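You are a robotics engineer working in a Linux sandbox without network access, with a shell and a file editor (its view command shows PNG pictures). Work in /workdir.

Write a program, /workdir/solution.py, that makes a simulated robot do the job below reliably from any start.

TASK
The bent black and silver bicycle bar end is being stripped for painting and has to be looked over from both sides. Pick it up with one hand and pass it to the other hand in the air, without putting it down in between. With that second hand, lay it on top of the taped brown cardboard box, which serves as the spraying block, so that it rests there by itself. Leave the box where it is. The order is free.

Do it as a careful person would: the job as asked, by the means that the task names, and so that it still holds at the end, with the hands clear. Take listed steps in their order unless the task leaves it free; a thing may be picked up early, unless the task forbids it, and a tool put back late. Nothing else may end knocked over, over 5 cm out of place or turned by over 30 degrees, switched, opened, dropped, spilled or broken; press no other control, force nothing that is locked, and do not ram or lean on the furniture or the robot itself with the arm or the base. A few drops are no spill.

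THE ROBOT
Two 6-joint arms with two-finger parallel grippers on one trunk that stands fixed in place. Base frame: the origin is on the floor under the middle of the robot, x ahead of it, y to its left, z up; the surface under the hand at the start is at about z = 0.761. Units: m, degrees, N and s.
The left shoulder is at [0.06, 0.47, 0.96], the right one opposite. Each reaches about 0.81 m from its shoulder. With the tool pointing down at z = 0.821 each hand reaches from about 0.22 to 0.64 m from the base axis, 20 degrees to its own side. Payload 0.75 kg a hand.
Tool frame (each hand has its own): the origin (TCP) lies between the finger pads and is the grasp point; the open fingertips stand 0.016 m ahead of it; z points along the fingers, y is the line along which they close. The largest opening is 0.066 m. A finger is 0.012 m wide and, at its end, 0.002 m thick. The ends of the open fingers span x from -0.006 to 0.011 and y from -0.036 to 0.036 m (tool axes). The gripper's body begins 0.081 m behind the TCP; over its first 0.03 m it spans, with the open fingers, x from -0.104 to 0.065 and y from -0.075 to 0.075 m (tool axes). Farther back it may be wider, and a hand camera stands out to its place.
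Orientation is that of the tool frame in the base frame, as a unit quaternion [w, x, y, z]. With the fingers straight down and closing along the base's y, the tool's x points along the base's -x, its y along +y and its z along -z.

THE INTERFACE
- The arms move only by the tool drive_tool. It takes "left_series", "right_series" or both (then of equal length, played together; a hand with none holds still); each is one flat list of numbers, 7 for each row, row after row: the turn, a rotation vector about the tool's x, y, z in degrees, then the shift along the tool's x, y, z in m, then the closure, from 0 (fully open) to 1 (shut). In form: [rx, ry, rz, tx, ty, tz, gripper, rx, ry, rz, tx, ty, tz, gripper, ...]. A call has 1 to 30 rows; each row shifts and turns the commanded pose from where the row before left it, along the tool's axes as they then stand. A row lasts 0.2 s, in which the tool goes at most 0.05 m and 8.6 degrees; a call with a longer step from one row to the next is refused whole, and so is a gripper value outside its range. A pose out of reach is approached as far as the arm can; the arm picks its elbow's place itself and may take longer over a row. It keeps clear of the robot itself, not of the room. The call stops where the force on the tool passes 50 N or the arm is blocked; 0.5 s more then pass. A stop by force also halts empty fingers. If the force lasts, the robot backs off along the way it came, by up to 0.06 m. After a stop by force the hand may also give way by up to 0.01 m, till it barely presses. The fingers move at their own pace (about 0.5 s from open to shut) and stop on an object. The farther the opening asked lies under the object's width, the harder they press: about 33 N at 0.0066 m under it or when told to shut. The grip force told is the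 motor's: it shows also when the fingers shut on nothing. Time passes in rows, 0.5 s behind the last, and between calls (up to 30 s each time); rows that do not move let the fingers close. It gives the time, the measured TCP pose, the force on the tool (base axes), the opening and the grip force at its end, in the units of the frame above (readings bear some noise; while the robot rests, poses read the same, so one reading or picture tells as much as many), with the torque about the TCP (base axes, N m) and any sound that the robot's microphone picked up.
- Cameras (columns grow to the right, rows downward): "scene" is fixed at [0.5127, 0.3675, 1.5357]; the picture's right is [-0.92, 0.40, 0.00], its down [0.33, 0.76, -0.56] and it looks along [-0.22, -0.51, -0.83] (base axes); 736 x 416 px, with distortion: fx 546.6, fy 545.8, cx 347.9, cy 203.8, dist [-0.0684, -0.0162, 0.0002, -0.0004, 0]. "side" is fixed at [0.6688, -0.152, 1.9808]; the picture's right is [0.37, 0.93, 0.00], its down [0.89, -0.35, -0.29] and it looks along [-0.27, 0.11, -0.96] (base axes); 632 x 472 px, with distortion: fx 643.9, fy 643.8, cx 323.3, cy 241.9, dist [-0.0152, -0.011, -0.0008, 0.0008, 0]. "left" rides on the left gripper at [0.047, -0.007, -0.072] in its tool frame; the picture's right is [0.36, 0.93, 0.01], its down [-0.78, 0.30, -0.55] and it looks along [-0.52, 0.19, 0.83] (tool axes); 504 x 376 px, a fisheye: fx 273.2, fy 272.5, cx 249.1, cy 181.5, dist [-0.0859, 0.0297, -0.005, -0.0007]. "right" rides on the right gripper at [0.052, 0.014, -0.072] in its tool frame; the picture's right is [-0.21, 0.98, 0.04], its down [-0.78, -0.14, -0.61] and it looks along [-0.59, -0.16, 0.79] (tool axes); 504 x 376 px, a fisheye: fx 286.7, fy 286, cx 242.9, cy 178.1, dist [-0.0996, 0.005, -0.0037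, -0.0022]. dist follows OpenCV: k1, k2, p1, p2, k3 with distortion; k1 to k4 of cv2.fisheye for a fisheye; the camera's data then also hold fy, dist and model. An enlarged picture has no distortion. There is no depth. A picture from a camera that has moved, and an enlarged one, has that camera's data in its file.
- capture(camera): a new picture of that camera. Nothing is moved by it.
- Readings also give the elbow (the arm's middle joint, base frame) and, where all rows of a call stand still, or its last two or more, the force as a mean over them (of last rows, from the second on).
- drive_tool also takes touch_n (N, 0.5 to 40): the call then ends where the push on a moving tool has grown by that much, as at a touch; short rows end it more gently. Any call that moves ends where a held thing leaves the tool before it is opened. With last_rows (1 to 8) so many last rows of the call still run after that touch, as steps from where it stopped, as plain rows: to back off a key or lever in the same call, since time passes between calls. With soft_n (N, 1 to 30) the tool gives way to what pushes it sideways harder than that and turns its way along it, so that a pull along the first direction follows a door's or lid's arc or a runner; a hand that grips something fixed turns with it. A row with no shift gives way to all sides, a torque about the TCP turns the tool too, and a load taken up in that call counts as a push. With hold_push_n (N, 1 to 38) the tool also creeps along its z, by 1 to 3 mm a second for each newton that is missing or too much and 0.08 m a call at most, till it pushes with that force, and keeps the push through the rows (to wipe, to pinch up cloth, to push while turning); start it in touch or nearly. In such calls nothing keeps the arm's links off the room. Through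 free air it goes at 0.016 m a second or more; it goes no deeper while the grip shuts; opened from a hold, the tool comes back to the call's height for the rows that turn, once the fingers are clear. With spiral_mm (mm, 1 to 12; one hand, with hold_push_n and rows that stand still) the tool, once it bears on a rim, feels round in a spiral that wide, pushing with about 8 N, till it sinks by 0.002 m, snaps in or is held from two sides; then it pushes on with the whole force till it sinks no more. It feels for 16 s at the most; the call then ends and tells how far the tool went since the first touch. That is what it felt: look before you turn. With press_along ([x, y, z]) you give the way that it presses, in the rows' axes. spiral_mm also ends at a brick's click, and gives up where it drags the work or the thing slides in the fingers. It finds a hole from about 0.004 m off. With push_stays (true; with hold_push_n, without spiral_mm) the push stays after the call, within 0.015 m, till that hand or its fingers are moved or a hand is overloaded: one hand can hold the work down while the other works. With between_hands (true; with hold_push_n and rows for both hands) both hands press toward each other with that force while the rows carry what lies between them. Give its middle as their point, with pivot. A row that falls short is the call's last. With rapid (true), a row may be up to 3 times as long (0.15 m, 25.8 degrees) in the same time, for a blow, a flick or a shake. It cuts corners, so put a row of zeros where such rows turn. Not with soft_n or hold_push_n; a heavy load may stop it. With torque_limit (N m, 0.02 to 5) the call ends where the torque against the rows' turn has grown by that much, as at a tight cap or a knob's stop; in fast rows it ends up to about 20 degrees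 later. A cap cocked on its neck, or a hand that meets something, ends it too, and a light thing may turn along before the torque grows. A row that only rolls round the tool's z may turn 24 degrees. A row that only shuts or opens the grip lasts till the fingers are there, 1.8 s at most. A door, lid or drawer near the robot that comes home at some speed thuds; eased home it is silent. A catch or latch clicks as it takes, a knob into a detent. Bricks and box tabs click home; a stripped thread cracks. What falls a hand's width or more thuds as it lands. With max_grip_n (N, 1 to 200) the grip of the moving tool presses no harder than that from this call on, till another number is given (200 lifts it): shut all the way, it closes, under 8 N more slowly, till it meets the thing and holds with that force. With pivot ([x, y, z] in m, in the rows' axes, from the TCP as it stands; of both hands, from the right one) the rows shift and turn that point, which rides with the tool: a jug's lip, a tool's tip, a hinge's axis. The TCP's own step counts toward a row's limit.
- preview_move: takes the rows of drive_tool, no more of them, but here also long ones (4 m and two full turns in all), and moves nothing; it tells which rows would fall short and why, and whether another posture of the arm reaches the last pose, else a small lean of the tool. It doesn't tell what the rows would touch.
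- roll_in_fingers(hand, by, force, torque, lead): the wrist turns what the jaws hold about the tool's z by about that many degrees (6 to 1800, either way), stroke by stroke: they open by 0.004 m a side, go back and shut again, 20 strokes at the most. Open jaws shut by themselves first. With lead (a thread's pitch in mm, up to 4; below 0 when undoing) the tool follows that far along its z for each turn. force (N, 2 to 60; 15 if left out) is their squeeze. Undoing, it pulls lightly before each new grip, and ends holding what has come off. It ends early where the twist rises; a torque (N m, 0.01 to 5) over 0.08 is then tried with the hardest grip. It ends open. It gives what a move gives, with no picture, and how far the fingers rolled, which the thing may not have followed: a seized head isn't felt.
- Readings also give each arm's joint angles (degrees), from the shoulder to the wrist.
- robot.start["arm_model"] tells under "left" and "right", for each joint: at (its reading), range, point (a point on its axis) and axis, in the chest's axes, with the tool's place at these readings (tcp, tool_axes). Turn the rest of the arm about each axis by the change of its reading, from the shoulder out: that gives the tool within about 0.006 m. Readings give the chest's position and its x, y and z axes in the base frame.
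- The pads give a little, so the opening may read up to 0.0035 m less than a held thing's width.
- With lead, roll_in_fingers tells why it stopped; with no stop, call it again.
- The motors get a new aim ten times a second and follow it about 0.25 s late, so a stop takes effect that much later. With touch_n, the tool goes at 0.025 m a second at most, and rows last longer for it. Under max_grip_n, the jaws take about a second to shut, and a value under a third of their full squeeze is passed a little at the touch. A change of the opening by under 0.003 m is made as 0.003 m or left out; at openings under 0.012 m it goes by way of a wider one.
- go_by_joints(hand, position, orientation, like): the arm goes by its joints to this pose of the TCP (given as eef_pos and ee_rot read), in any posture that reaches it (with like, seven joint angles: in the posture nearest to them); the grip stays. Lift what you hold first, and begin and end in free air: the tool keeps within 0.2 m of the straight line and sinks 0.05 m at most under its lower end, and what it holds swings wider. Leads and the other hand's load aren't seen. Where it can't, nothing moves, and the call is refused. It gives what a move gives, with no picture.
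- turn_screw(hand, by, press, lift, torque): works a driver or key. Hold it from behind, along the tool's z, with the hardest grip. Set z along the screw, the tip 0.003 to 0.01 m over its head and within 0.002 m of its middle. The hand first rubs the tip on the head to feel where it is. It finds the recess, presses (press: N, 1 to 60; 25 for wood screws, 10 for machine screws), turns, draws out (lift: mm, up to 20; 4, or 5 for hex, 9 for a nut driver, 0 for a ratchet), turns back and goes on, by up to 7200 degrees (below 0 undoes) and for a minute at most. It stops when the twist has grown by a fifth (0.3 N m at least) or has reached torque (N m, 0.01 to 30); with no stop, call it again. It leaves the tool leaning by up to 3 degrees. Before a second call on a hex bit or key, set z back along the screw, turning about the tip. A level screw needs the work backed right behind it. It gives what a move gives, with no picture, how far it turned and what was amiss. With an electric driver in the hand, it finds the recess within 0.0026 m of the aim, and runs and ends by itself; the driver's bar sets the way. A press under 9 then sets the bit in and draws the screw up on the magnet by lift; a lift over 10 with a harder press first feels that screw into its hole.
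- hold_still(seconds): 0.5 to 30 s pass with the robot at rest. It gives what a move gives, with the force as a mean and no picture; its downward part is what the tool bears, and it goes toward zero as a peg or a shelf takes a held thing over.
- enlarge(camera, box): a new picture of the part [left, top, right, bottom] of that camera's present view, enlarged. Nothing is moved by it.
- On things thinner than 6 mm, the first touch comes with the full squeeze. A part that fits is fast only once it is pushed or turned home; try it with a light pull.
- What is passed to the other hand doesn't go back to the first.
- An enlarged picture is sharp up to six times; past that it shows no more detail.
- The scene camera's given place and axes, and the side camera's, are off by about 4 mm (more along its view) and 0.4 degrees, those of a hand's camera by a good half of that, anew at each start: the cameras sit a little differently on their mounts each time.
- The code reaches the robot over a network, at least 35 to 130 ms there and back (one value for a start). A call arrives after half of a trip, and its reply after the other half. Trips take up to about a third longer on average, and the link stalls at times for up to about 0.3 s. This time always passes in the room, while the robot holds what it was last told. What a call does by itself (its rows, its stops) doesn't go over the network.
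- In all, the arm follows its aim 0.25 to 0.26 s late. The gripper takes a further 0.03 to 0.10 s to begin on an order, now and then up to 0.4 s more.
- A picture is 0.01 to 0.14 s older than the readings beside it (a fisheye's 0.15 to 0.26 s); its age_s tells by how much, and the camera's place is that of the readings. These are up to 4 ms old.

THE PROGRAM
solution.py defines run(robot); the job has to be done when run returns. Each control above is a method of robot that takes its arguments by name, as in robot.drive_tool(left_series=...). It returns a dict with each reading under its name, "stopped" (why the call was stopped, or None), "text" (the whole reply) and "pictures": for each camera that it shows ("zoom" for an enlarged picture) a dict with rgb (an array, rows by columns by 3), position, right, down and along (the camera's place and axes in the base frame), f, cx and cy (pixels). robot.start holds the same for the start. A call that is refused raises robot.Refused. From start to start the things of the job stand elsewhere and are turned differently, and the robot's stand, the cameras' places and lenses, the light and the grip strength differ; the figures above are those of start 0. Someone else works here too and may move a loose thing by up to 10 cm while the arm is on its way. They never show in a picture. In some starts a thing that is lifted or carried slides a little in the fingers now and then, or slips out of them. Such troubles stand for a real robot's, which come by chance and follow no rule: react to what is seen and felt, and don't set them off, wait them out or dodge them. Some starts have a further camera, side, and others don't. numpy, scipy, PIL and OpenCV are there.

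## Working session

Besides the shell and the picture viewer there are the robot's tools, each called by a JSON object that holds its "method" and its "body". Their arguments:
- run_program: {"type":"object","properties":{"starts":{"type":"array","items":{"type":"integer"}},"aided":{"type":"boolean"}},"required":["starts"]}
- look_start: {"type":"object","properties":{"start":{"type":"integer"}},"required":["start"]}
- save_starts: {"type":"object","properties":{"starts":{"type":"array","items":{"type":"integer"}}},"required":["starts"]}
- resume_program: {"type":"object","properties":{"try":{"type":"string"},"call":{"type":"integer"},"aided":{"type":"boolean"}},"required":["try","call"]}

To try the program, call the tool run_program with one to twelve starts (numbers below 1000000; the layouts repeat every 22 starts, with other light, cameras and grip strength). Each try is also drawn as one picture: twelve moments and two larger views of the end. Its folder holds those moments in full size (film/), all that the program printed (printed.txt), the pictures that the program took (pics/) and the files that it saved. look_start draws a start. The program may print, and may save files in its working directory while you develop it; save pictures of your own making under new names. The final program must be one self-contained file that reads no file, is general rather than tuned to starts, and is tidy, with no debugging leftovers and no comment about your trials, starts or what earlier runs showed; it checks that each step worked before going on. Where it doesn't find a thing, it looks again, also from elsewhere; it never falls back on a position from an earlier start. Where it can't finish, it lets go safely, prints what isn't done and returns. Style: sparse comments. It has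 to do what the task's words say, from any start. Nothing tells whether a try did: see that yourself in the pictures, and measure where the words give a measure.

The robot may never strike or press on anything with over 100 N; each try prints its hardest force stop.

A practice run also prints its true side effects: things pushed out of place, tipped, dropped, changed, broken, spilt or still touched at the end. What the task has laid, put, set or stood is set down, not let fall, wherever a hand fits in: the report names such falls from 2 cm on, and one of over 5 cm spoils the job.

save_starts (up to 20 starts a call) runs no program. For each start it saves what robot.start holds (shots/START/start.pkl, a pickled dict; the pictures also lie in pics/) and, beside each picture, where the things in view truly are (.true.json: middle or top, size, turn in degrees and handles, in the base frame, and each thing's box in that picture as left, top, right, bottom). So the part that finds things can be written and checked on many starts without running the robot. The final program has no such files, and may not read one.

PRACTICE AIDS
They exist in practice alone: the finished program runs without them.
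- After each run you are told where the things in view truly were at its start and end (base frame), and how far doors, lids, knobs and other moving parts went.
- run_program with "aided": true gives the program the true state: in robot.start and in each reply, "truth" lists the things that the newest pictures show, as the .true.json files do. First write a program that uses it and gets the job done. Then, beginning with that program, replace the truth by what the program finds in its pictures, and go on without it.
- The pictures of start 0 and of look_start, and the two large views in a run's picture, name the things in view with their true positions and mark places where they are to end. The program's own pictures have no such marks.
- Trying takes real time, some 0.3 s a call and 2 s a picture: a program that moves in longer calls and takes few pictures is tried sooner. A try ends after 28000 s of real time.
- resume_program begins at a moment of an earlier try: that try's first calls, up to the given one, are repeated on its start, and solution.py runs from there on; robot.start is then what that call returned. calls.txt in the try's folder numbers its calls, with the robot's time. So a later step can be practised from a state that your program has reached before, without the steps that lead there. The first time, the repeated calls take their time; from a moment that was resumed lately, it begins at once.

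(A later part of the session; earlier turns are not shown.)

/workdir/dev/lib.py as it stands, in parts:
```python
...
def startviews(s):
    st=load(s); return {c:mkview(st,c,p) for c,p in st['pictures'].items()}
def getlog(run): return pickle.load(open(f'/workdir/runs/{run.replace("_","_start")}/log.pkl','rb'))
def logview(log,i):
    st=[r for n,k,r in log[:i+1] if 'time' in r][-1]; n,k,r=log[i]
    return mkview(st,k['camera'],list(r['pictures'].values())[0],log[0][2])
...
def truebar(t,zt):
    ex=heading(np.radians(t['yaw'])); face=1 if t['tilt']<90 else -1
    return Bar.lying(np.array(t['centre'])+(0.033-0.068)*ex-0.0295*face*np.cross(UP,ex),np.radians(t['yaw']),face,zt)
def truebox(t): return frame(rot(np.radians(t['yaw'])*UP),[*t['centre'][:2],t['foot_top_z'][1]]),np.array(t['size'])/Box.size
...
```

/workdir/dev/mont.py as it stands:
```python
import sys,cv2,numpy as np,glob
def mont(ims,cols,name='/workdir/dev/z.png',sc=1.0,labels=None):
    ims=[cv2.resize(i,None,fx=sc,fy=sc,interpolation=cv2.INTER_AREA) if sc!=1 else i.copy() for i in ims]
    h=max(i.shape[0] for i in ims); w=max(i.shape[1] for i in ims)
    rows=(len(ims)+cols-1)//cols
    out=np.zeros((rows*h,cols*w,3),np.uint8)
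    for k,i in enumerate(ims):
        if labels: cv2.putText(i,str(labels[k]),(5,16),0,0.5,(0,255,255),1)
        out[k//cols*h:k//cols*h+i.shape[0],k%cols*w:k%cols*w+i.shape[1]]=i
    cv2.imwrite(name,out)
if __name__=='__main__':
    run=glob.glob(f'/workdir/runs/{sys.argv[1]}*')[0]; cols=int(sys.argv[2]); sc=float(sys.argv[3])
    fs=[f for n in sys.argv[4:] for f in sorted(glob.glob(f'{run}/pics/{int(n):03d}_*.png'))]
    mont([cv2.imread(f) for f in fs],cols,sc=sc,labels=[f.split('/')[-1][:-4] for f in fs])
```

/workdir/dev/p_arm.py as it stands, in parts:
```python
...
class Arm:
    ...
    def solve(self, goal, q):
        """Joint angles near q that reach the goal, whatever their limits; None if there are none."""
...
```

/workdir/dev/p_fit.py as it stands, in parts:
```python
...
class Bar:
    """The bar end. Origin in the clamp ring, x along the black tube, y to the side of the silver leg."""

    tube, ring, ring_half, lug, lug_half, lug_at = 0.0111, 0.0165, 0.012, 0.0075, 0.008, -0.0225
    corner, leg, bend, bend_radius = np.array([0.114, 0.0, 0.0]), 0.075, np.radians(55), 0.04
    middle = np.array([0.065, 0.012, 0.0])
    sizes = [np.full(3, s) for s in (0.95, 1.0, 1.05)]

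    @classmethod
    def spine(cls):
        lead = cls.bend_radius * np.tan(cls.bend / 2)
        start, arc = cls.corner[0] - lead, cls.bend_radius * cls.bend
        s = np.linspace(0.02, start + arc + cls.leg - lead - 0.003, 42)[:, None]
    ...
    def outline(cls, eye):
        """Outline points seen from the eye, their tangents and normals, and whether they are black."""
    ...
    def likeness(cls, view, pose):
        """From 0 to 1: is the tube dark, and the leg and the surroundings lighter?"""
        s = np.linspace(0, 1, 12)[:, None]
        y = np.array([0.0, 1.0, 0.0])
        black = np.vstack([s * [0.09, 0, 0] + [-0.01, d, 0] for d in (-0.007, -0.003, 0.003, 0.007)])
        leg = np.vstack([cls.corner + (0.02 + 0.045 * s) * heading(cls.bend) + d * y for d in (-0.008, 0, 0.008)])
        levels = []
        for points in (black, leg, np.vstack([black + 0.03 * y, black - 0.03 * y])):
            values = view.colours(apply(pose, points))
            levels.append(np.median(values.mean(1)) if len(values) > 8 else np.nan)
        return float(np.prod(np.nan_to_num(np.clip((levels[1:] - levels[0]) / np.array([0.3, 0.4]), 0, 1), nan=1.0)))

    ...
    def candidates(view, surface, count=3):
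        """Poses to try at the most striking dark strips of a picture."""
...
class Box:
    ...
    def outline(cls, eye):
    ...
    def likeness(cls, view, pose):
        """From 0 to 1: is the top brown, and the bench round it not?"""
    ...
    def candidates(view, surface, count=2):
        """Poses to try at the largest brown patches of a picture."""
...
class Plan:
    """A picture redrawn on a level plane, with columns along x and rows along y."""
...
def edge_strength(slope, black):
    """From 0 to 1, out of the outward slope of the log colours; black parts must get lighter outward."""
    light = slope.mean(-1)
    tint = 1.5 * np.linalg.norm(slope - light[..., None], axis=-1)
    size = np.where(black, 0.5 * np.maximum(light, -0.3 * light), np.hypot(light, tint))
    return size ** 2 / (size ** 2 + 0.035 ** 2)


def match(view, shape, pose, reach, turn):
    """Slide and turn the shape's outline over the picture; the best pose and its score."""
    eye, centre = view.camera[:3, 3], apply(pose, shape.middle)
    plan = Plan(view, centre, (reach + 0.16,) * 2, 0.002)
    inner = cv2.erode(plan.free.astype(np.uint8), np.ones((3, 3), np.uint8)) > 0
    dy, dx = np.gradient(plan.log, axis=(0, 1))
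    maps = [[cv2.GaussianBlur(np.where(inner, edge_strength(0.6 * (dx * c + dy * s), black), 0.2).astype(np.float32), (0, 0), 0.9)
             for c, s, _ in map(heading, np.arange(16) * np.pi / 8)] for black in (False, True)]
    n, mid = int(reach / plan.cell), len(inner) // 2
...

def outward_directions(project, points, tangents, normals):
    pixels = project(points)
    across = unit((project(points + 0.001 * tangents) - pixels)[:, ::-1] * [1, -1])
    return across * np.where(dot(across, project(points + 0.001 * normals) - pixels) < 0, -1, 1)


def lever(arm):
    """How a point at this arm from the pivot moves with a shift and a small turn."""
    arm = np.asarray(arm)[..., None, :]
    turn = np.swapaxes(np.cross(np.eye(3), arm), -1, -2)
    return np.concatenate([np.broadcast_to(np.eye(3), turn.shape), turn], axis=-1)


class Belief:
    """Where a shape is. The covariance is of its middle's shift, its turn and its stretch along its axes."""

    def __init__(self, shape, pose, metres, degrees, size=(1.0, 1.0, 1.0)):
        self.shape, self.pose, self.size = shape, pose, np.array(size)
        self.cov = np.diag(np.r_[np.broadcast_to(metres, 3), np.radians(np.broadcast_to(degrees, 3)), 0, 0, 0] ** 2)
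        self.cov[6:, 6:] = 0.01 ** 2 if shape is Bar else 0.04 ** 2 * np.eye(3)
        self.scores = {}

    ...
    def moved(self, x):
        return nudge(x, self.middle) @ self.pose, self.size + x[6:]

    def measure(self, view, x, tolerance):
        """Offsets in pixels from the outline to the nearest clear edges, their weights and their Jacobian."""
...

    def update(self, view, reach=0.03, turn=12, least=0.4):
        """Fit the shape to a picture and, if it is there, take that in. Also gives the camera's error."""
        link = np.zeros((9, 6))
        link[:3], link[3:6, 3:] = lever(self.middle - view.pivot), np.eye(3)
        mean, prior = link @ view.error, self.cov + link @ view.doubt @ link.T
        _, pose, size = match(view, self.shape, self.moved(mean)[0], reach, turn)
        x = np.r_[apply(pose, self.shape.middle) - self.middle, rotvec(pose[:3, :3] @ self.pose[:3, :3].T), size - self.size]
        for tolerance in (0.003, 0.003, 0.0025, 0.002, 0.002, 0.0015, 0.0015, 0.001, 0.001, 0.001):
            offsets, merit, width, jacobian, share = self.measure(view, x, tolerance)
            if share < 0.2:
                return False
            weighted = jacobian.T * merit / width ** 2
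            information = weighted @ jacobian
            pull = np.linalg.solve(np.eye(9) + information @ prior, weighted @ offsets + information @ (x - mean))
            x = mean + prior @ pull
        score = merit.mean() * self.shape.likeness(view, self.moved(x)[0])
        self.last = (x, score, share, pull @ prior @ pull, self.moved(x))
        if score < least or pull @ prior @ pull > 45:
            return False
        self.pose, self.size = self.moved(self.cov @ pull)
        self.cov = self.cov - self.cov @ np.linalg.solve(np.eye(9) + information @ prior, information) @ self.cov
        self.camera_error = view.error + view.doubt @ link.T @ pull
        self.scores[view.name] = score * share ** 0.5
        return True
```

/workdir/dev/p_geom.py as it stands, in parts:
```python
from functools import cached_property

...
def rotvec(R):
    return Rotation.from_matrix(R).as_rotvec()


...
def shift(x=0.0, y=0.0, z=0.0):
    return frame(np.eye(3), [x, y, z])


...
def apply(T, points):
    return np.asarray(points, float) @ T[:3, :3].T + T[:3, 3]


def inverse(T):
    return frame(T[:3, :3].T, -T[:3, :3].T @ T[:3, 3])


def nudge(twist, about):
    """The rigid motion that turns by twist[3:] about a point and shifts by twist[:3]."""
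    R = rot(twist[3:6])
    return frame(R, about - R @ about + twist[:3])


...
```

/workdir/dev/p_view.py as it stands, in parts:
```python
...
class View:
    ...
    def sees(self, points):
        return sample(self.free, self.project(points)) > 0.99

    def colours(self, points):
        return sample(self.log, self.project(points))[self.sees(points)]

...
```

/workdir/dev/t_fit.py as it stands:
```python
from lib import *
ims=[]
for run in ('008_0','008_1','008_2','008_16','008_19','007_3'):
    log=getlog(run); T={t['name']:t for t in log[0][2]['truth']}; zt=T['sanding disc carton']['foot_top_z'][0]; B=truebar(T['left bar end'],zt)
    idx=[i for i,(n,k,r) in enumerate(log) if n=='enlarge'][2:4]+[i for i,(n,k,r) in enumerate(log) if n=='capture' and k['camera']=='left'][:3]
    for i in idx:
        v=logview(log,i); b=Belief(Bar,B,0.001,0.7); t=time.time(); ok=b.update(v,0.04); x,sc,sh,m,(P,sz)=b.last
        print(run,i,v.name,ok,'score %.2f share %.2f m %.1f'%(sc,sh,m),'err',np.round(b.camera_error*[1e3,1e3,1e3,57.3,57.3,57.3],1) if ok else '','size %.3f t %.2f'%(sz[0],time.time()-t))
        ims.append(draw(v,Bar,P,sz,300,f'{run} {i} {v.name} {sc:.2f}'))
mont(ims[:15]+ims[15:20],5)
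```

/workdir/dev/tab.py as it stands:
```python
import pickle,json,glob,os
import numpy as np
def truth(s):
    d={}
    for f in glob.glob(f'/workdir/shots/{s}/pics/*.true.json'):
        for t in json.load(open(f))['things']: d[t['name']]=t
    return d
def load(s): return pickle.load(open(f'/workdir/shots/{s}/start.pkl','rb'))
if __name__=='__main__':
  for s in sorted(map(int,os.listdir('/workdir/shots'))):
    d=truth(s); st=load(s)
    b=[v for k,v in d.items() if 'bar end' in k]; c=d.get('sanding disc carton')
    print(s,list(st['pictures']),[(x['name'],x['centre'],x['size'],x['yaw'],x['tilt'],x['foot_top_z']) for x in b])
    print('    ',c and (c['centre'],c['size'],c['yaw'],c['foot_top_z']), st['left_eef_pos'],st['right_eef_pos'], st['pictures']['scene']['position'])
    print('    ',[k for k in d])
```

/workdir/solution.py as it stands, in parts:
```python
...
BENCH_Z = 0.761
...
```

View /workdir/dev/z.png

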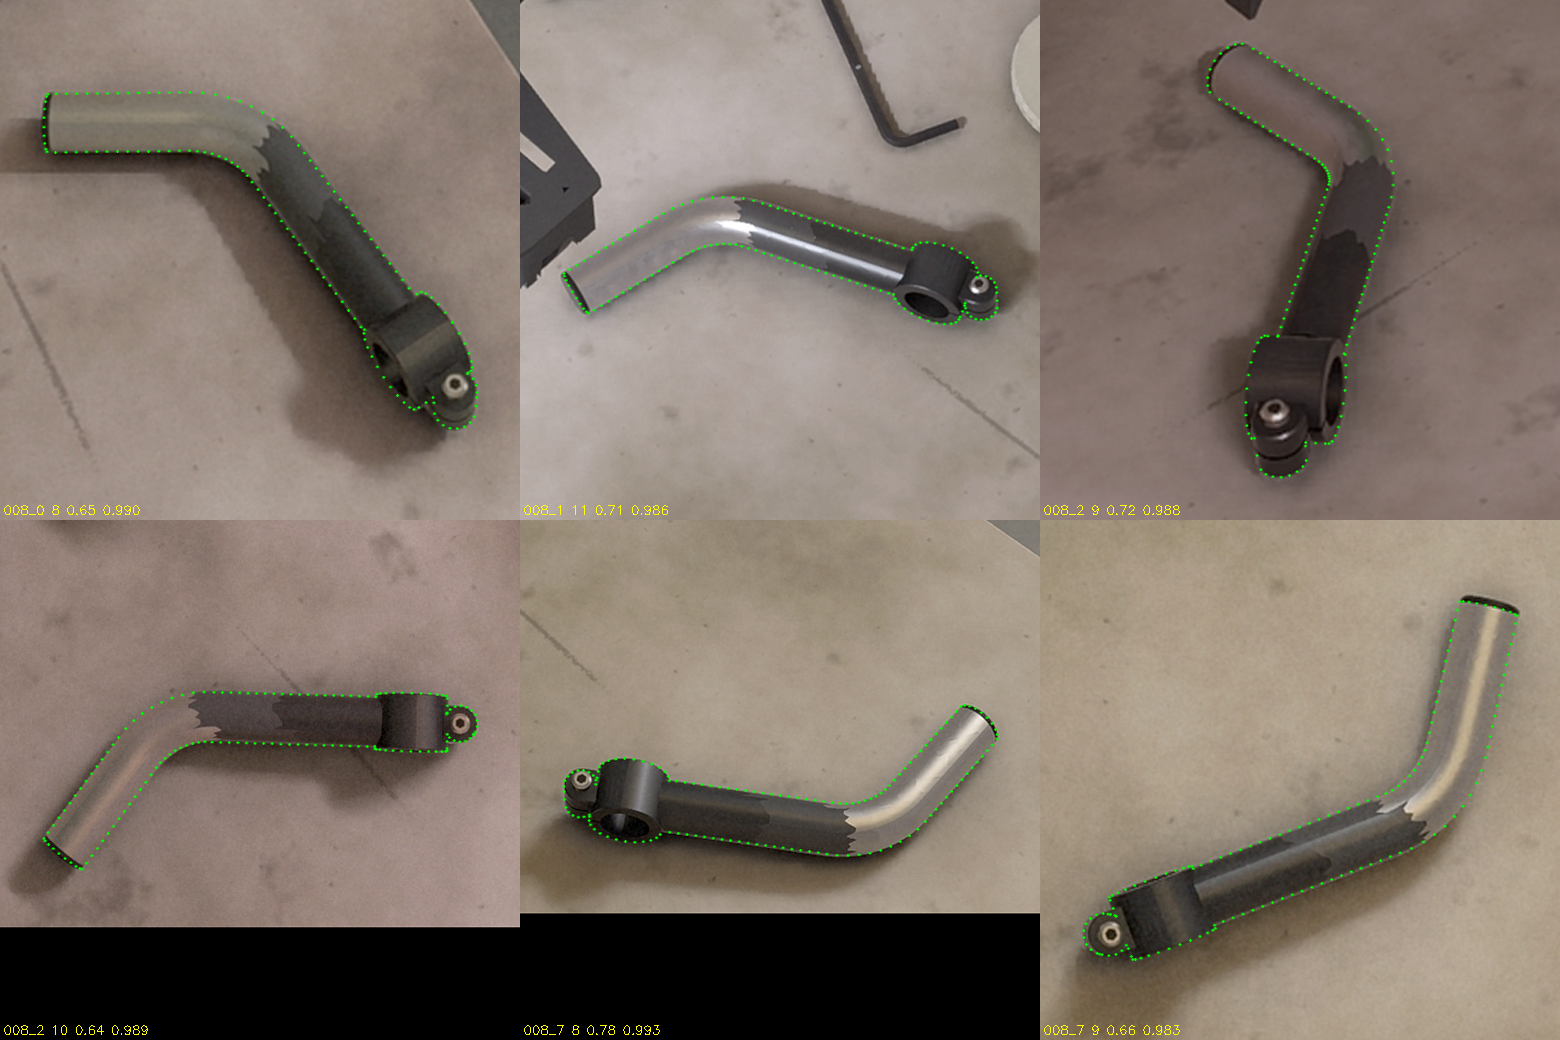

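```bash
cd /workdir; python3 - <<'E'
s=open('dev/p_fit.py').read()
a=s.index('def match('); b=s.index('def outward_directions')
s=s[:a]+'''def matches(view, shape, pose, reach, turn, count):
    """Slide and turn the shape's outline over the picture; the best distinct poses, with their sizes."""
    eye, centre = view.camera[:3, 3], apply(pose, shape.middle)
    plan = Plan(view, centre, (reach + 0.16,) * 2, 0.002)
    inner = cv2.erode(plan.free.astype(np.uint8), np.ones((3, 3), np.uint8)) > 0
    dy, dx = np.gradient(plan.log, axis=(0, 1))
    maps = [[cv2.GaussianBlur(np.where(inner, edge_strength(0.6 * (dx * c + dy * s), black), 0.2).astype(np.float32), (0, 0), 0.9)
             for c, s, _ in map(heading, np.arange(16) * np.pi / 8)] for black in (False, True)]
    n, mid = int(reach / plan.cell), len(inner) // 2
    far = 0.04 * np.sum((np.indices((2 * n + 1,) * 2) / n - 1) ** 2, axis=0)

    def cast(points):
        return (eye + (points - eye) * (centre[2] - eye[2]) / (points[:, 2:] - eye[2]) - centre)[:, :2] / plan.cell

    found = []
    for yaw in np.radians(np.arange(-turn, turn + 1, 3)):
        turned = nudge(np.r_[0, 0, 0, 0, 0, yaw], centre) @ pose
        points, tangents, normals, black = shape.outline(apply(inverse(turned), eye))
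        outward = outward_directions(lambda p: cast(apply(turned, p)), points, tangents, normals)
        bins = np.round(np.arctan2(outward[:, 1], outward[:, 0]) * 8 / np.pi).astype(int) % 16
        for size in shape.sizes:
            sized = turned @ shift(*(shape.middle * (1 - size)))
            cells = np.clip(np.round(cast(apply(sized, points * size))), n - mid, mid - n).astype(int) + mid
            total = sum(maps[int(b)][k][y - n:y + n + 1, x - n:x + n + 1] for (x, y), k, b in zip(cells, bins, black))
            total = total / len(points) - far
            crests = (total == cv2.dilate(total, None)) & (total > 0.8 * total.max())
            found += [(total[row, col], shift((col - n) * plan.cell, (row - n) * plan.cell) @ sized, size)
                      for row, col in np.argwhere(crests)]
    kept = []
    for _, pose, size in sorted(found, key=lambda f: -f[0])[:200]:
        marks = apply(pose, np.diag([0.12, 0.05, 0.0]) * size)
        if len(kept) < count and all(np.abs(marks - other).max() > 0.005 for other in kept):
            kept.append(marks)
            yield pose, size


'''+s[b:]
a=s.index('    def update(')
s=s[:a]+'''    def refine(self, view, x, mean, prior, tolerances=(0.003, 0.0025, 0.002, 0.002, 0.0015, 0.001, 0.001)):
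        for tolerance in tolerances:
            offsets, merit, width, jacobian, share = self.measure(view, x, tolerance)
            if share < 0.2:
                return Fit(-1.0, 0.0, x, None, None)
            weighted = jacobian.T * merit / width ** 2
            information = weighted @ jacobian
            pull = np.linalg.solve(np.eye(9) + information @ prior, weighted @ offsets + information @ (x - mean))
            x = mean + prior @ pull
        return Fit(merit.mean() - 0.002 * pull @ prior @ pull, share, x, pull, information)

    def update(self, view, reach=0.03, turn=12, least=0.4, tries=5):
        """Fit the shape to a picture and, if it is there, take that in. Also gives the camera's error."""
        link = np.zeros((9, 6))
        link[:3], link[3:6, 3:] = lever(self.middle - view.pivot), np.eye(3)
        mean, prior = link @ view.error, self.cov + link @ view.doubt @ link.T
        starts = [np.r_[apply(pose, self.shape.middle) - self.middle, rotvec(pose[:3, :3] @ self.pose[:3, :3].T), size - self.size]
                  for pose, size in matches(view, self.shape, self.moved(mean)[0], reach, turn, tries)]
        fit = max((self.refine(view, x, mean, prior) for x in starts + [mean]), key=lambda f: f.score)
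        if not fit.share:
            return False
        # Glints and shadows make false edges, so shake the best fit to see whether a better one lies near.
        spread = np.linalg.solve(np.eye(9) + prior @ fit.information / 400, prior)
        for shake in np.random.default_rng(0).multivariate_normal(np.zeros(9), spread, tries, check_valid="ignore"):
            fit = max(fit, *(self.refine(view, fit.x + s, mean, prior) for s in (shake, -shake)), key=lambda f: f.score)
        score = fit.score * self.shape.likeness(view, self.moved(fit.x)[0])
        self.last = (fit.x, score, fit.share, fit.pull @ prior @ fit.pull, self.moved(fit.x))
        if score < least:
            return False
        self.pose, self.size = self.moved(self.cov @ fit.pull)
        self.cov = self.cov - self.cov @ np.linalg.solve(np.eye(9) + fit.information @ prior, fit.information) @ self.cov
        self.camera_error = view.error + view.doubt @ link.T @ fit.pull
        self.scores[view.name] = score * fit.share ** 0.5
        return True
'''
s=s.replace('''class Belief:''','''Fit = namedtuple("Fit", "score share x pull information")


class Belief:''')
open('dev/p_fit.py','w').write(s)
g=open('dev/p_geom.py').read()
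g=g.replace('from functools','from collections import namedtuple\nfrom functools')
open('dev/p_geom.py','w').write(g)
E
cat > dev/t_cal.py <<'E'
from lib import *
data=[]
for run in ('008_0','008_1','008_2','008_7','008_8','008_11','008_16','008_19','007_3','007_5'):
    log=getlog(run); T={t['name']:t for t in log[0][2]['truth']}; zt=T['sanding disc carton']['foot_top_z'][0]; B=truebar(T['left bar end'],zt)
    idx=[i for i,(n,k,r) in enumerate(log) if n=='enlarge'][2:4]
    for i in idx:
        v=logview(log,i); b=Belief(Bar,B,0.001,0.7); ok=b.update(v,0.04); x,sc,sh,m,(P,sz)=b.last
        if sc>0.55 and sh>0.9:
            b=Belief(Bar,B,0.001,0.7); b.cov[6:,6:]=1e-9
            link = np.zeros((9, 6)); link[:3], link[3:6, 3:] = lever(b.middle - v.pivot), np.eye(3)
            data.append([v,b,x,b.cov+link@v.doubt@link.T])
print(len(data))
def ev(keep=False):
    f=[b.refine(v,x,np.zeros(9),pr,(0.001,0.0007,0.0005,0.0005)) for v,b,x,pr in data]
    if keep:
        for d,g in zip(data,f): d[2]=g.x
    return np.mean([g.score for g in f])
ev(True)
P=dict(tube=.0003,ring=.0004,ring_half=.0005,lug=.0004,lug_half=.001,lug_at=.0006,leg=.0008,bend=np.radians(.7),bend_radius=.004,corner=np.array([.001,0,0]))
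for it in range(4):
    for k,d in P.items():
        v0=getattr(Bar,k); sc=[]
        ms=np.array([-2,-1,0,1,2])*(1 if it<2 else .5)
        for m in ms: setattr(Bar,k,v0+m*d); sc.append(ev())
        setattr(Bar,k,v0+ms[np.argmax(sc)]*d); e=ev(True)
    print(round(e,3),{k:np.round(getattr(Bar,k),4).tolist() for k in P},np.degrees(Bar.bend))
X=np.array([np.r_[d[1].pose[:3,:3].T@d[2][:3]*1000,d[1].pose[:3,:3].T@d[2][3:6]*57.3] for d in data]); print(X.mean(0),X.std(0))
E
time python3 dev/t_cal.py
```

```text
20
0.673 {'tube': 0.0111, 'ring': 0.0161, 'ring_half': 0.0115, 'lug': 0.0075, 'lug_half': 0.008, 'lug_at': -0.0213, 'leg': 0.0766, 'bend': 0.9477, 'bend_radius': 0.044, 'corner': [0.112, 0.0, 0.0]} 54.3
0.69 {'tube': 0.0108, 'ring': 0.0161, 'ring_half': 0.0115, 'lug': 0.0079, 'lug_half': 0.009, 'lug_at': -0.0207, 'leg': 0.0758, 'bend': 0.9477, 'bend_radius': 0.044, 'corner': [0.111, 0.0, 0.0]} 54.3
0.691 {'tube': 0.0108, 'ring': 0.0161, 'ring_half': 0.0115, 'lug': 0.0077, 'lug_half': 0.009, 'lug_at': -0.021, 'leg': 0.0758, 'bend': 0.9477, 'bend_radius': 0.044, 'corner': [0.111, 0.0, 0.0]} 54.3
0.689 {'tube': 0.0108, 'ring': 0.0161, 'ring_half': 0.0115, 'lug': 0.0077, 'lug_half': 0.009, 'lug_at': -0.021, 'leg': 0.0758, 'bend': 0.9477, 'bend_radius': 0.042, 'corner': [0.1115, 0.0, 0.0]} 54.3
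[-2.0778 -0.3867 -1.2976  0.0498  0.1508  0.1553] [3.9125 4.5705 3.568  0.3323 0.2975 0.3804]
real	1m0.736s
user	1m0.621s
sys	0m0.256s
```

```bash
cd /workdir; python3 - <<'E'
s=open('dev/p_fit.py').read()
s=s.replace("0.0111, 0.0165, 0.012, 0.0075, 0.008, -0.0225","0.0109, 0.0161, 0.0115, 0.0077, 0.009, -0.021")
s=s.replace("np.array([0.114, 0.0, 0.0]), 0.075, np.radians(55), 0.04","np.array([0.1113, 0.0, 0.0]), 0.076, np.radians(54.5), 0.043")
s=s.replace('''        for points in (black, leg, np.vstack([black + 0.03 * y, black - 0.03 * y])):
            values = view.colours(apply(pose, points))
            levels.append(np.median(values.mean(1)) if len(values) > 8 else np.nan)''','''        for points, rank in ((black, 35), (leg, 50), (np.vstack([black + 0.03 * y, black - 0.03 * y]), 60)):
            values = view.colours(apply(pose, points))
            levels.append(np.percentile(values.mean(1), rank) if len(values) > 8 else np.nan)''')
open('dev/p_fit.py','w').write(s)
s=open('dev/lib.py').read().replace('0.033-0.068','0.033-0.070'); open('dev/lib.py','w').write(s)
E
python3 dev/t_fit.py
```

```text
008_0 8 scene True score 0.72 share 1.00 m 0.4 err [ 0.7  0.3 -1.6  0.1 -0.   0. ] size 0.996 t 0.43
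008_0 9 side True score 0.60 share 1.00 m 8.9 err [ 0.7  2.2 -5.   0.1 -0.4 -0. ] size 0.974 t 0.42
008_0 11 left True score 0.50 share 0.98 m 2.3 err [ 0.8  1.2 -2.9  0.2 -1.6  3.7] size 0.995 t 0.42
008_0 13 left True score 0.58 share 0.81 m 1.6 err [ 2.6  1.2 -1.8  0.1  1.1  2.8] size 0.998 t 0.48
008_0 35 left True score 0.69 share 0.80 m 1.0 err [ 1.4 -1.1  1.7 -0.6 -0.8  2.4] size 1.002 t 0.49
008_1 10 scene True score 0.76 share 1.00 m 2.1 err [-0.5  3.4  1.1  0.5  0.1  0. ] size 0.994 t 0.41
008_1 11 side True score 0.74 share 1.00 m 0.5 err [ 0.2 -0.3 -1.  -0.1  0.1 -0. ] size 0.995 t 0.43
008_1 13 left True score 0.40 share 0.75 m 6.0 err [ 6.2  0.  -4.8  1.8 -3.4  0.4] size 0.993 t 0.40
008_1 15 left True score 0.60 share 0.71 m 3.6 err [-0.9 -0.4 -3.7  0.1 -3.8 -3.9] size 0.997 t 0.42
008_1 29 left True score 0.72 share 0.68 m 4.3 err [-3.2 -1.6 -3.2 -0.7 -3.7 -4.3] size 0.998 t 0.47
008_2 9 scene True score 0.74 share 1.00 m 2.3 err [-1.7 -1.1 -3.   0.1  0.4  0.1] size 0.995 t 0.40
008_2 10 side True score 0.70 share 1.00 m 0.6 err [ 0.5  0.4 -0.   0.  -0.1  0.2] size 1.000 t 0.45
008_2 13 left True score 0.67 share 0.95 m 0.9 err [ 0.6 -0.1  1.1 -2.9 -0.1  0.5] size 1.002 t 0.40
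008_2 15 left True score 0.63 share 0.83 m 0.7 err [-0.9 -1.1 -0.2 -2.5 -0.4  0.8] size 1.000 t 0.43
008_2 30 left True score 0.66 share 0.85 m 1.5 err [ 0.7 -1.5  1.8 -3.2  0.2  1.4] size 1.002 t 0.45
008_16 8 scene True score 0.76 share 1.00 m 0.9 err [ 0.4 -1.4 -0.2 -0.   0.1 -0.1] size 1.003 t 0.40
008_16 9 side True score 0.84 share 1.00 m 0.4 err [-0.6 -0.8 -0.  -0.2  0.  -0.1] size 1.000 t 0.42
008_16 11 left True score 0.66 share 0.93 m 4.3 err [-1.1  3.7 -3.5  0.7 -3.1 -3.7] size 0.994 t 0.41
008_16 13 left True score 0.65 share 0.82 m 3.0 err [ 0.2  3.5 -2.6 -0.2 -3.8 -2.5] size 0.998 t 0.45
008_16 28 left True score 0.64 share 0.82 m 2.5 err [ 2.3  1.8 -2.3  1.6 -2.2 -3.4] size 1.001 t 0.50
008_19 7 scene True score 0.72 share 1.00 m 2.6 err [-2.5  1.3 -0.6  0.   0.4 -0.3] size 0.999 t 0.44
008_19 8 side True score 0.73 share 1.00 m 0.5 err [ 0.9 -0.3 -0.9 -0.1  0.   0. ] size 0.997 t 0.42
008_19 11 left True score 0.52 share 0.92 m 1.0 err [ 0.6  1.6  1.2  2.8  0.7 -0.6] size 1.002 t 0.40
008_19 13 left True score 0.61 share 0.77 m 2.0 err [-0.4  2.3  2.2  3.8 -0.3 -1. ] size 1.002 t 0.47
008_19 26 left True score 0.66 share 0.67 m 3.0 err [ 2.   3.9  4.2  1.9  0.3 -1.3] size 1.003 t 0.51
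007_3 8 scene True score 0.70 share 1.00 m 0.6 err [ 1.1  0.6 -0.6 -0.  -0.2  0. ] size 0.997 t 0.40
007_3 9 side True score 0.73 share 1.00 m 0.6 err [-0.8  1.8 -0.9  0.2  0.1 -0.1] size 0.995 t 0.44
007_3 13 left True score 0.73 share 0.78 m 1.0 err [-1.2 -2.6 -1.6 -0.7  0.4  1. ] size 0.998 t 0.46
007_3 15 left True score 0.83 share 0.60 m 1.0 err [-1.3 -2.8 -1.7 -0.1  0.9  0.7] size 0.998 t 0.47
007_3 18 left True score 0.80 share 0.57 m 0.7 err [-1.1 -1.7  1.1  1.2  1.2  0.8] size 1.000 t 0.54
```

View /workdir/dev/z.png

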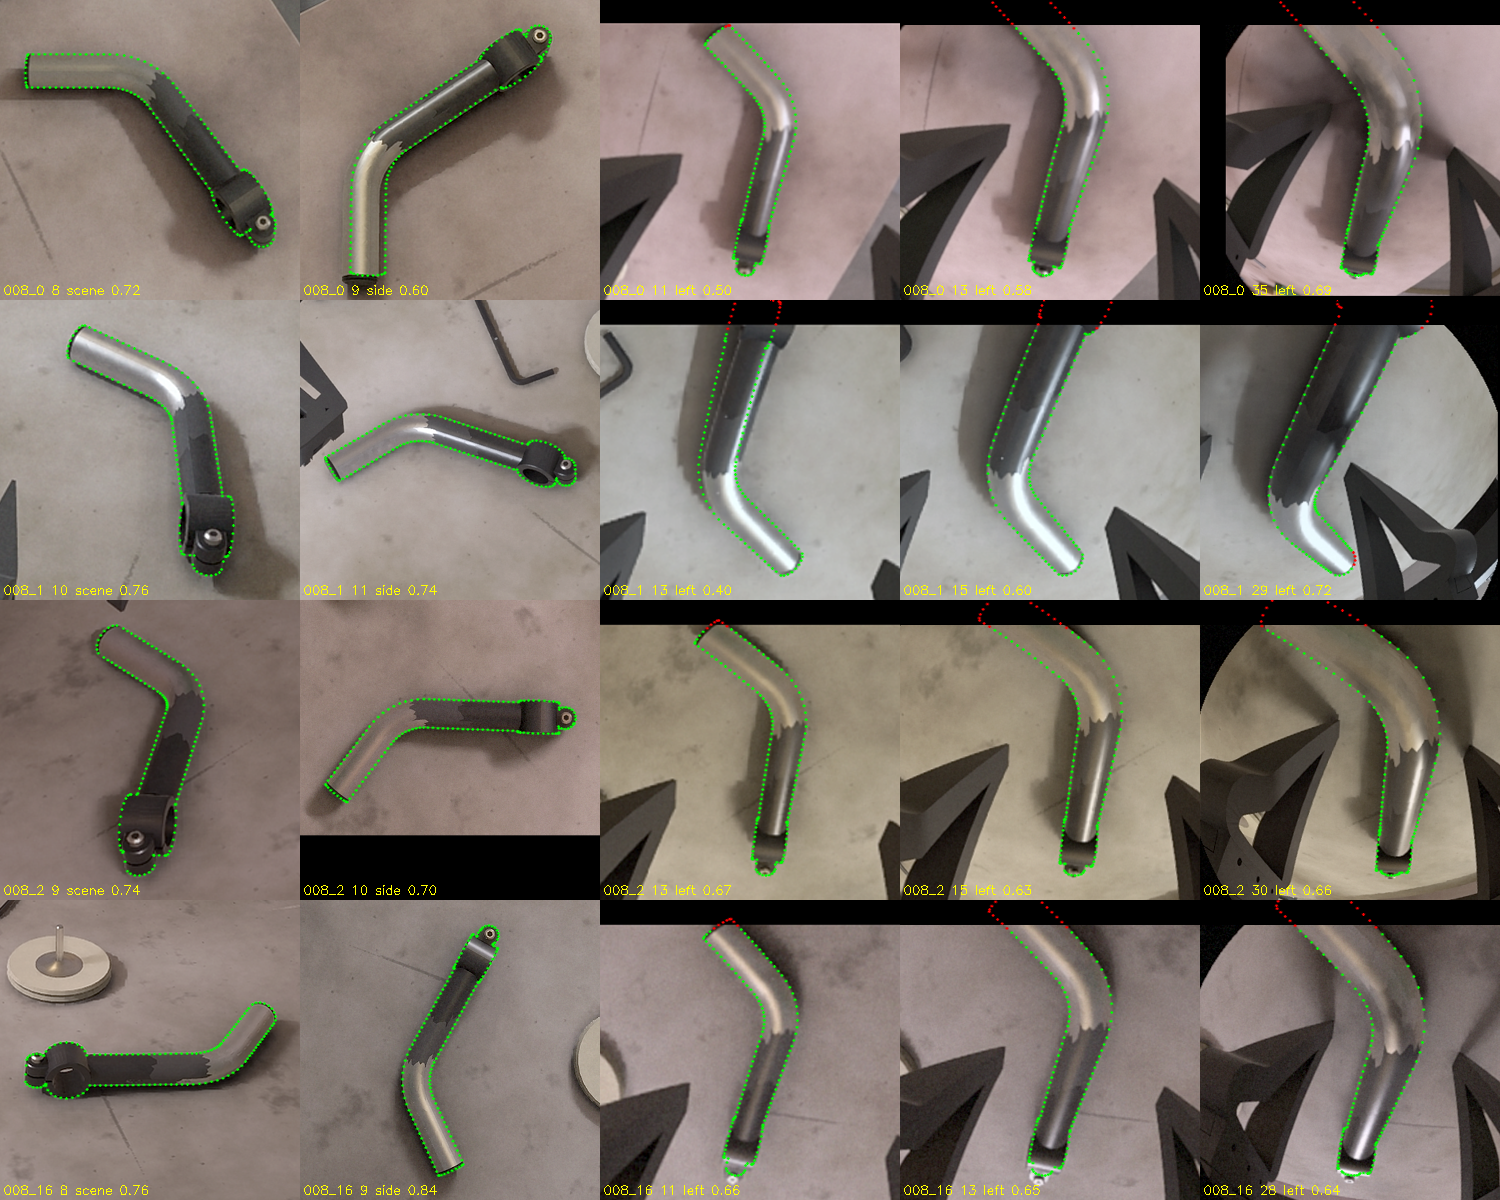

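```bash
cd /workdir; cat > dev/t_glob.py <<'E'
from lib import *
from multiprocessing import Pool
cv2.setNumThreads(1)
shape={'bar':Bar,'box':Box}[sys.argv[1]]
def one(s):
    T=truth(s); zt=T['sanding disc carton']['foot_top_z'][0]
    G=truebar(T['left bar end'],zt) if shape is Bar else truebox(T['sanding disc carton'])[0]
    out=f'{s:2d}'; t=time.time()
    for c,v in startviews(s).items():
        good=bad=0; e=None
        for pose,turn in shape.candidates(v,BENCH_Z):
            b=Belief(shape,pose,(0.03,0.03,0.008),(0.7,0.7,60))
            if b.update(v,0.04,turn,least=0.05,tries=2):
                sc=b.scores[c]; d=np.linalg.norm(b.middle-apply(G,shape.middle)); a=np.degrees(np.linalg.norm(rotvec(b.pose[:3,:3]@G[:3,:3].T)))
                if shape is Box: a=min(a,180-a)
                if d<(0.015 if v.tool is None else 0.04) and a<12:
                    if sc>good: good=sc; e=d
                else: bad=max(bad,sc)
        vis=v.sees(apply(G,shape.outline(apply(inverse(G),v.camera[:3,3]))[0])).mean()
        out+=f' |{c[:2]} v{vis:.1f} '+(f'{good:.2f} {1000*e:2.0f}mm' if good else '  -      ')+f' x{bad:.2f}'
    return out+f' {time.time()-t:.0f}s'
with Pool(2) as p:
    for o in p.imap(one,range(int(sys.argv[2]),int(sys.argv[3]))): print(o)
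E
export OMP_NUM_THREADS=1; time python3 dev/t_glob.py bar 0 40
```

```text
 0 |sc v1.0 0.70  3mm x0.41 |ri v0.8 0.46 11mm x0.29 |le v0.9 0.67 12mm x0.51 |si v1.0 0.54  9mm x0.50 14s
 1 |sc v1.0   -       x0.69 |ri v0.2   -       x0.32 |le v0.9 0.65 17mm x0.51 |si v1.0   -       x0.40 14s
 2 |sc v1.0 0.69  6mm x0.48 |ri v0.7 0.60 13mm x0.51 |le v0.9 0.61 12mm x0.55 |si v1.0 0.34 10mm x0.40 15s
 3 |sc v1.0 0.66  7mm x0.59 |ri v0.8 0.72 25mm x0.50 |le v0.8 0.62  6mm x0.45 |si v1.0 0.70  7mm x0.46 14s
 4 |sc v1.0 0.72 12mm x0.44 |ri v1.0 0.61 19mm x0.40 |le v0.8 0.60  8mm x0.44 |si v1.0 0.63  8mm x0.31 14s
 5 |sc v1.0 0.62  6mm x0.43 |ri v0.3   -       x0.25 |le v0.9 0.55 37mm x0.50 |si v1.0 0.67  9mm x0.48 15smultiprocessing.pool.RemoteTraceback: 
"""
Traceback (most recent call last):
  File "/workdir/dev/t_glob.py", line 13, in one
    if b.update(v,0.04,turn,least=0.05,tries=2):
       ~~~~~~~~^^^^^^^^^^^^^^^^^^^^^^^^^^^^^^^^
  File "/workdir/dev/p_fit.py", line 322, in update
    score = fit.score * self.shape.likeness(view, self.moved(fit.x)[0])
                        ~~~~~~~~~~~~~~~~~~~^^^^^^^^^^^^^^^^^^^^^^^^^^^^
  File "/workdir/dev/p_fit.py", line 93, in likeness
    return float(np.prod(np.nan_to_num(np.clip((levels[1:] - levels[0]) / np.array([0.3, 0.4]), 0, 1), nan=1.0)))
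                                                ~~~~~~~~~~~^~~~~~~~~~~
TypeError: unsupported operand type(s) for -: 'list' and 'float'
"""

The above exception was the direct cause of the following exception:

Traceback (most recent call last):
  File "/workdir/dev/t_glob.py", line 23, in <module>
    for o in p.imap(one,range(int(sys.argv[2]),int(sys.argv[3]))): print(o)
             ~~~~~~^^^^^^^^^^^^^^^^^^^^^^^^^^^^^^^^^^^^^^^^^^^^^^
TypeError: unsupported operand type(s) for -: 'list' and 'float'

real	0m47.639s
user	1m33.916s
sys	0m0.206s
```

```bash
cd /workdir; export OMP_NUM_THREADS=1; time python3 dev/t_glob.py box 0 40
```

```text
 0 |sc v1.0 0.80  7mm x0.00 |ri v0.8 0.69  6mm x0.00 |le v0.2   -       x0.00 |si v1.0 0.92  7mm x0.00 4s
 1 |sc v1.0 0.75  9mm x0.58 |ri v1.0 0.80  5mm x0.00 |le v0.0   -       x0.15 |si v1.0 0.67  8mm x0.00 5s
 2 |sc v1.0 0.79 11mm x0.78 |ri v1.0 0.79 11mm x0.49 |le v1.0 0.83 14mm x0.00 |si v1.0 0.87  5mm x0.00 6s
 3 |sc v1.0 0.85 11mm x0.31 |ri v0.7 0.64 25mm x0.42 |le v0.5 0.42 24mm x0.21 |si v1.0 0.83  6mm x0.10 6s
 4 |sc v1.0 0.73 10mm x0.07 |ri v0.9 0.75  9mm x0.00 |le v0.4 0.41 13mm x0.36 |si v1.0 0.80  9mm x0.53 6s
 5 |sc v1.0 0.79 12mm x0.78 |ri v0.9 0.64 11mm x0.40 |le v0.3 0.54 18mm x0.41 |si v1.0 0.76  9mm x0.43 6s
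 6 |sc v1.0 0.92  7mm x0.00 |ri v0.8 0.68  7mm x0.39 |le v0.4 0.49  9mm x0.45 |si v1.0 0.75  8mm x0.00 6s
 7 |sc v1.0 0.85 13mm x0.00 |ri v1.0 0.68  2mm x0.27 |le v0.0   -       x0.31 |si v1.0 0.74  9mm x0.34 6s
 8 |sc v1.0 0.88 12mm x0.18 |ri v1.0 0.79  7mm x0.00 |le v0.5 0.62  5mm x0.13 |si v1.0 0.86  8mm x0.00 7s
 9 |sc v1.0   -       x0.84 |ri v0.7 0.61 22mm x0.00 |le v0.2   -       x0.50 |si v1.0 0.76  6mm x0.49 6s
10 |sc v1.0 0.80  8mm x0.00 |ri v0.8 0.72 12mm x0.00 |le v0.4   -       x0.39 |si v1.0 0.74 11mm x0.60 7s
11 |sc v1.0 0.87 11mm x0.49 |ri v0.8 0.70 16mm x0.60 |le v0.1   -       x0.00 |si v1.0 0.63 13mm x0.71 5s
12 |sc v1.0 0.88  7mm x0.29 |ri v0.8 0.64 15mm x0.00 |le v0.2   -       x0.33 |si v1.0 0.90  6mm x0.00 6s
13 |sc v1.0 0.83 10mm x0.14 |ri v1.0 0.77 17mm x0.44 |le v0.5 0.48  9mm x0.19 |si v1.0 0.89  5mm x0.00 8s
14 |sc v1.0 0.86  8mm x0.87 |ri v0.9 0.74 10mm x0.00 |le v0.1   -       x0.00 |si v1.0 0.87 11mm x0.53 5s
15 |sc v1.0   -       x0.88 |ri v1.0 0.81 18mm x0.00 |le v0.2   -       x0.00 |si v1.0 0.87 13mm x0.34 6s
16 |sc v1.0 0.84  6mm x0.00 |ri v1.0 0.73 19mm x0.00 |le v0.5 0.58 23mm x0.55 |si v1.0 0.87  8mm x0.00 8s
17 |sc v1.0 0.91 13mm x0.51 |ri v0.9 0.80 19mm x0.00 |le v0.5 0.69 23mm x0.55 |si v1.0 0.94 11mm x0.44 7s
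18 |sc v1.0   -       x0.82 |ri v1.0 0.75 28mm x0.56 |le v0.0   -       x0.00 |si v1.0 0.80 12mm x0.46 6s
19 |sc v1.0 0.85 11mm x0.00 |ri v0.8 0.71  6mm x0.00 |le v0.0   -       x0.00 |si v1.0 0.65 12mm x0.29 6s
20 |sc v1.0 0.87  3mm x0.33 |ri v1.0 0.77  7mm x0.00 |le v0.6 0.57 27mm x0.00 |si v1.0 0.80  4mm x0.00 7s
21 |sc v1.0 0.91  7mm x0.45 |ri v0.8 0.73 12mm x0.00 |le v0.8 0.86  8mm x0.23 |si v1.0 0.80  4mm x0.54 7s
22 |sc v1.0 0.87  6mm x0.00 |ri v0.9 0.69  5mm x0.00 |le v0.5 0.57 10mm x0.41 |si v1.0 0.78  3mm x0.00 7s
23 |sc v1.0   -       x0.86 |ri v0.8 0.74  4mm x0.61 |le v0.1   -       x0.00 |si v1.0 0.79  8mm x0.78 5s
24 |sc v1.0 0.89  9mm x0.00 |ri v1.0 0.84  6mm x0.00 |le v0.6 0.66 14mm x0.00 |si v1.0 0.80  9mm x0.00 7s
25 |sc v1.0 0.62  4mm x0.00 |ri v0.7 0.66 14mm x0.30 |le v0.1   -       x0.00 |si v1.0 0.83  2mm x0.00 5s
26 |sc v1.0 0.89 12mm x0.00 |ri v1.0 0.87 11mm x0.50 |le v0.6 0.59  7mm x0.42 |si v1.0 0.77 10mm x0.00 8s
27 |sc v1.0   -       x0.80 |ri v0.9 0.59 11mm x0.00 |le v0.1   -       x0.27 |si v1.0 0.74  8mm x0.28 6s
28 |sc v1.0 0.78  3mm x0.40 |ri v0.9 0.65  6mm x0.27 |le v0.4 0.44 15mm x0.00 |si v1.0 0.68  9mm x0.28 7s
29 |sc v1.0 0.82  6mm x0.00 |ri v1.0 0.82  4mm x0.00 |le v0.2   -       x0.26 |si v1.0 0.88  2mm x0.60 7s
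30 |sc v1.0 0.87  6mm x0.53 |ri v0.8 0.78  4mm x0.00 |le v0.5 0.57  5mm x0.08 |si v1.0 0.78  3mm x0.42 7s
31 |sc v1.0 0.84  7mm x0.00 |ri v1.0 0.72  8mm x0.00 |le v0.1   -       x0.37 |si v1.0 0.75  9mm x0.00 7s
32 |sc v1.0 0.81 14mm x0.00 |ri v0.7 0.67 16mm x0.00 |le v0.8 0.78 17mm x0.49 |si v1.0   -       x0.71 7s
33 |sc v1.0 0.92 10mm x0.00 |ri v1.0 0.80  6mm x0.00 |le v0.1   -       x0.14 |si v1.0 0.89 10mm x0.00 8s
34 |sc v1.0 0.73 11mm x0.00 |ri v0.8 0.61  5mm x0.00 |le v0.2   -       x0.00 |si v1.0 0.82  6mm x0.00 5s
35 |sc v1.0 0.85  8mm x0.18 |ri v1.0 0.78 20mm x0.46 |le v0.6 0.68 15mm x0.46 |si v1.0 0.71  2mm x0.48 7s
36 |sc v1.0 0.88 10mm x0.20 |ri v1.0 0.79 10mm x0.00 |le v0.1   -       x0.00 |si v1.0 0.81  8mm x0.30 7s
37 |sc v0.8 0.64 14mm x0.52 |ri v1.0 0.79 16mm x0.45 |le v0.5 0.25 18mm x0.38 |si v1.0   -       x0.39 8s
38 |sc v1.0 0.88  7mm x0.00 |ri v1.0 0.73 18mm x0.44 |le v0.5   -       x0.42 |si v1.0 0.90  8mm x0.00 6s
39 |sc v1.0 0.80  8mm x0.00 |ri v0.8 0.77 11mm x0.00 |le v0.2 0.54 32mm x0.00 |si v1.0 0.88  7mm x0.00 7s
real	2m11.831s
user	3m58.636s
sys	0m0.237s
```

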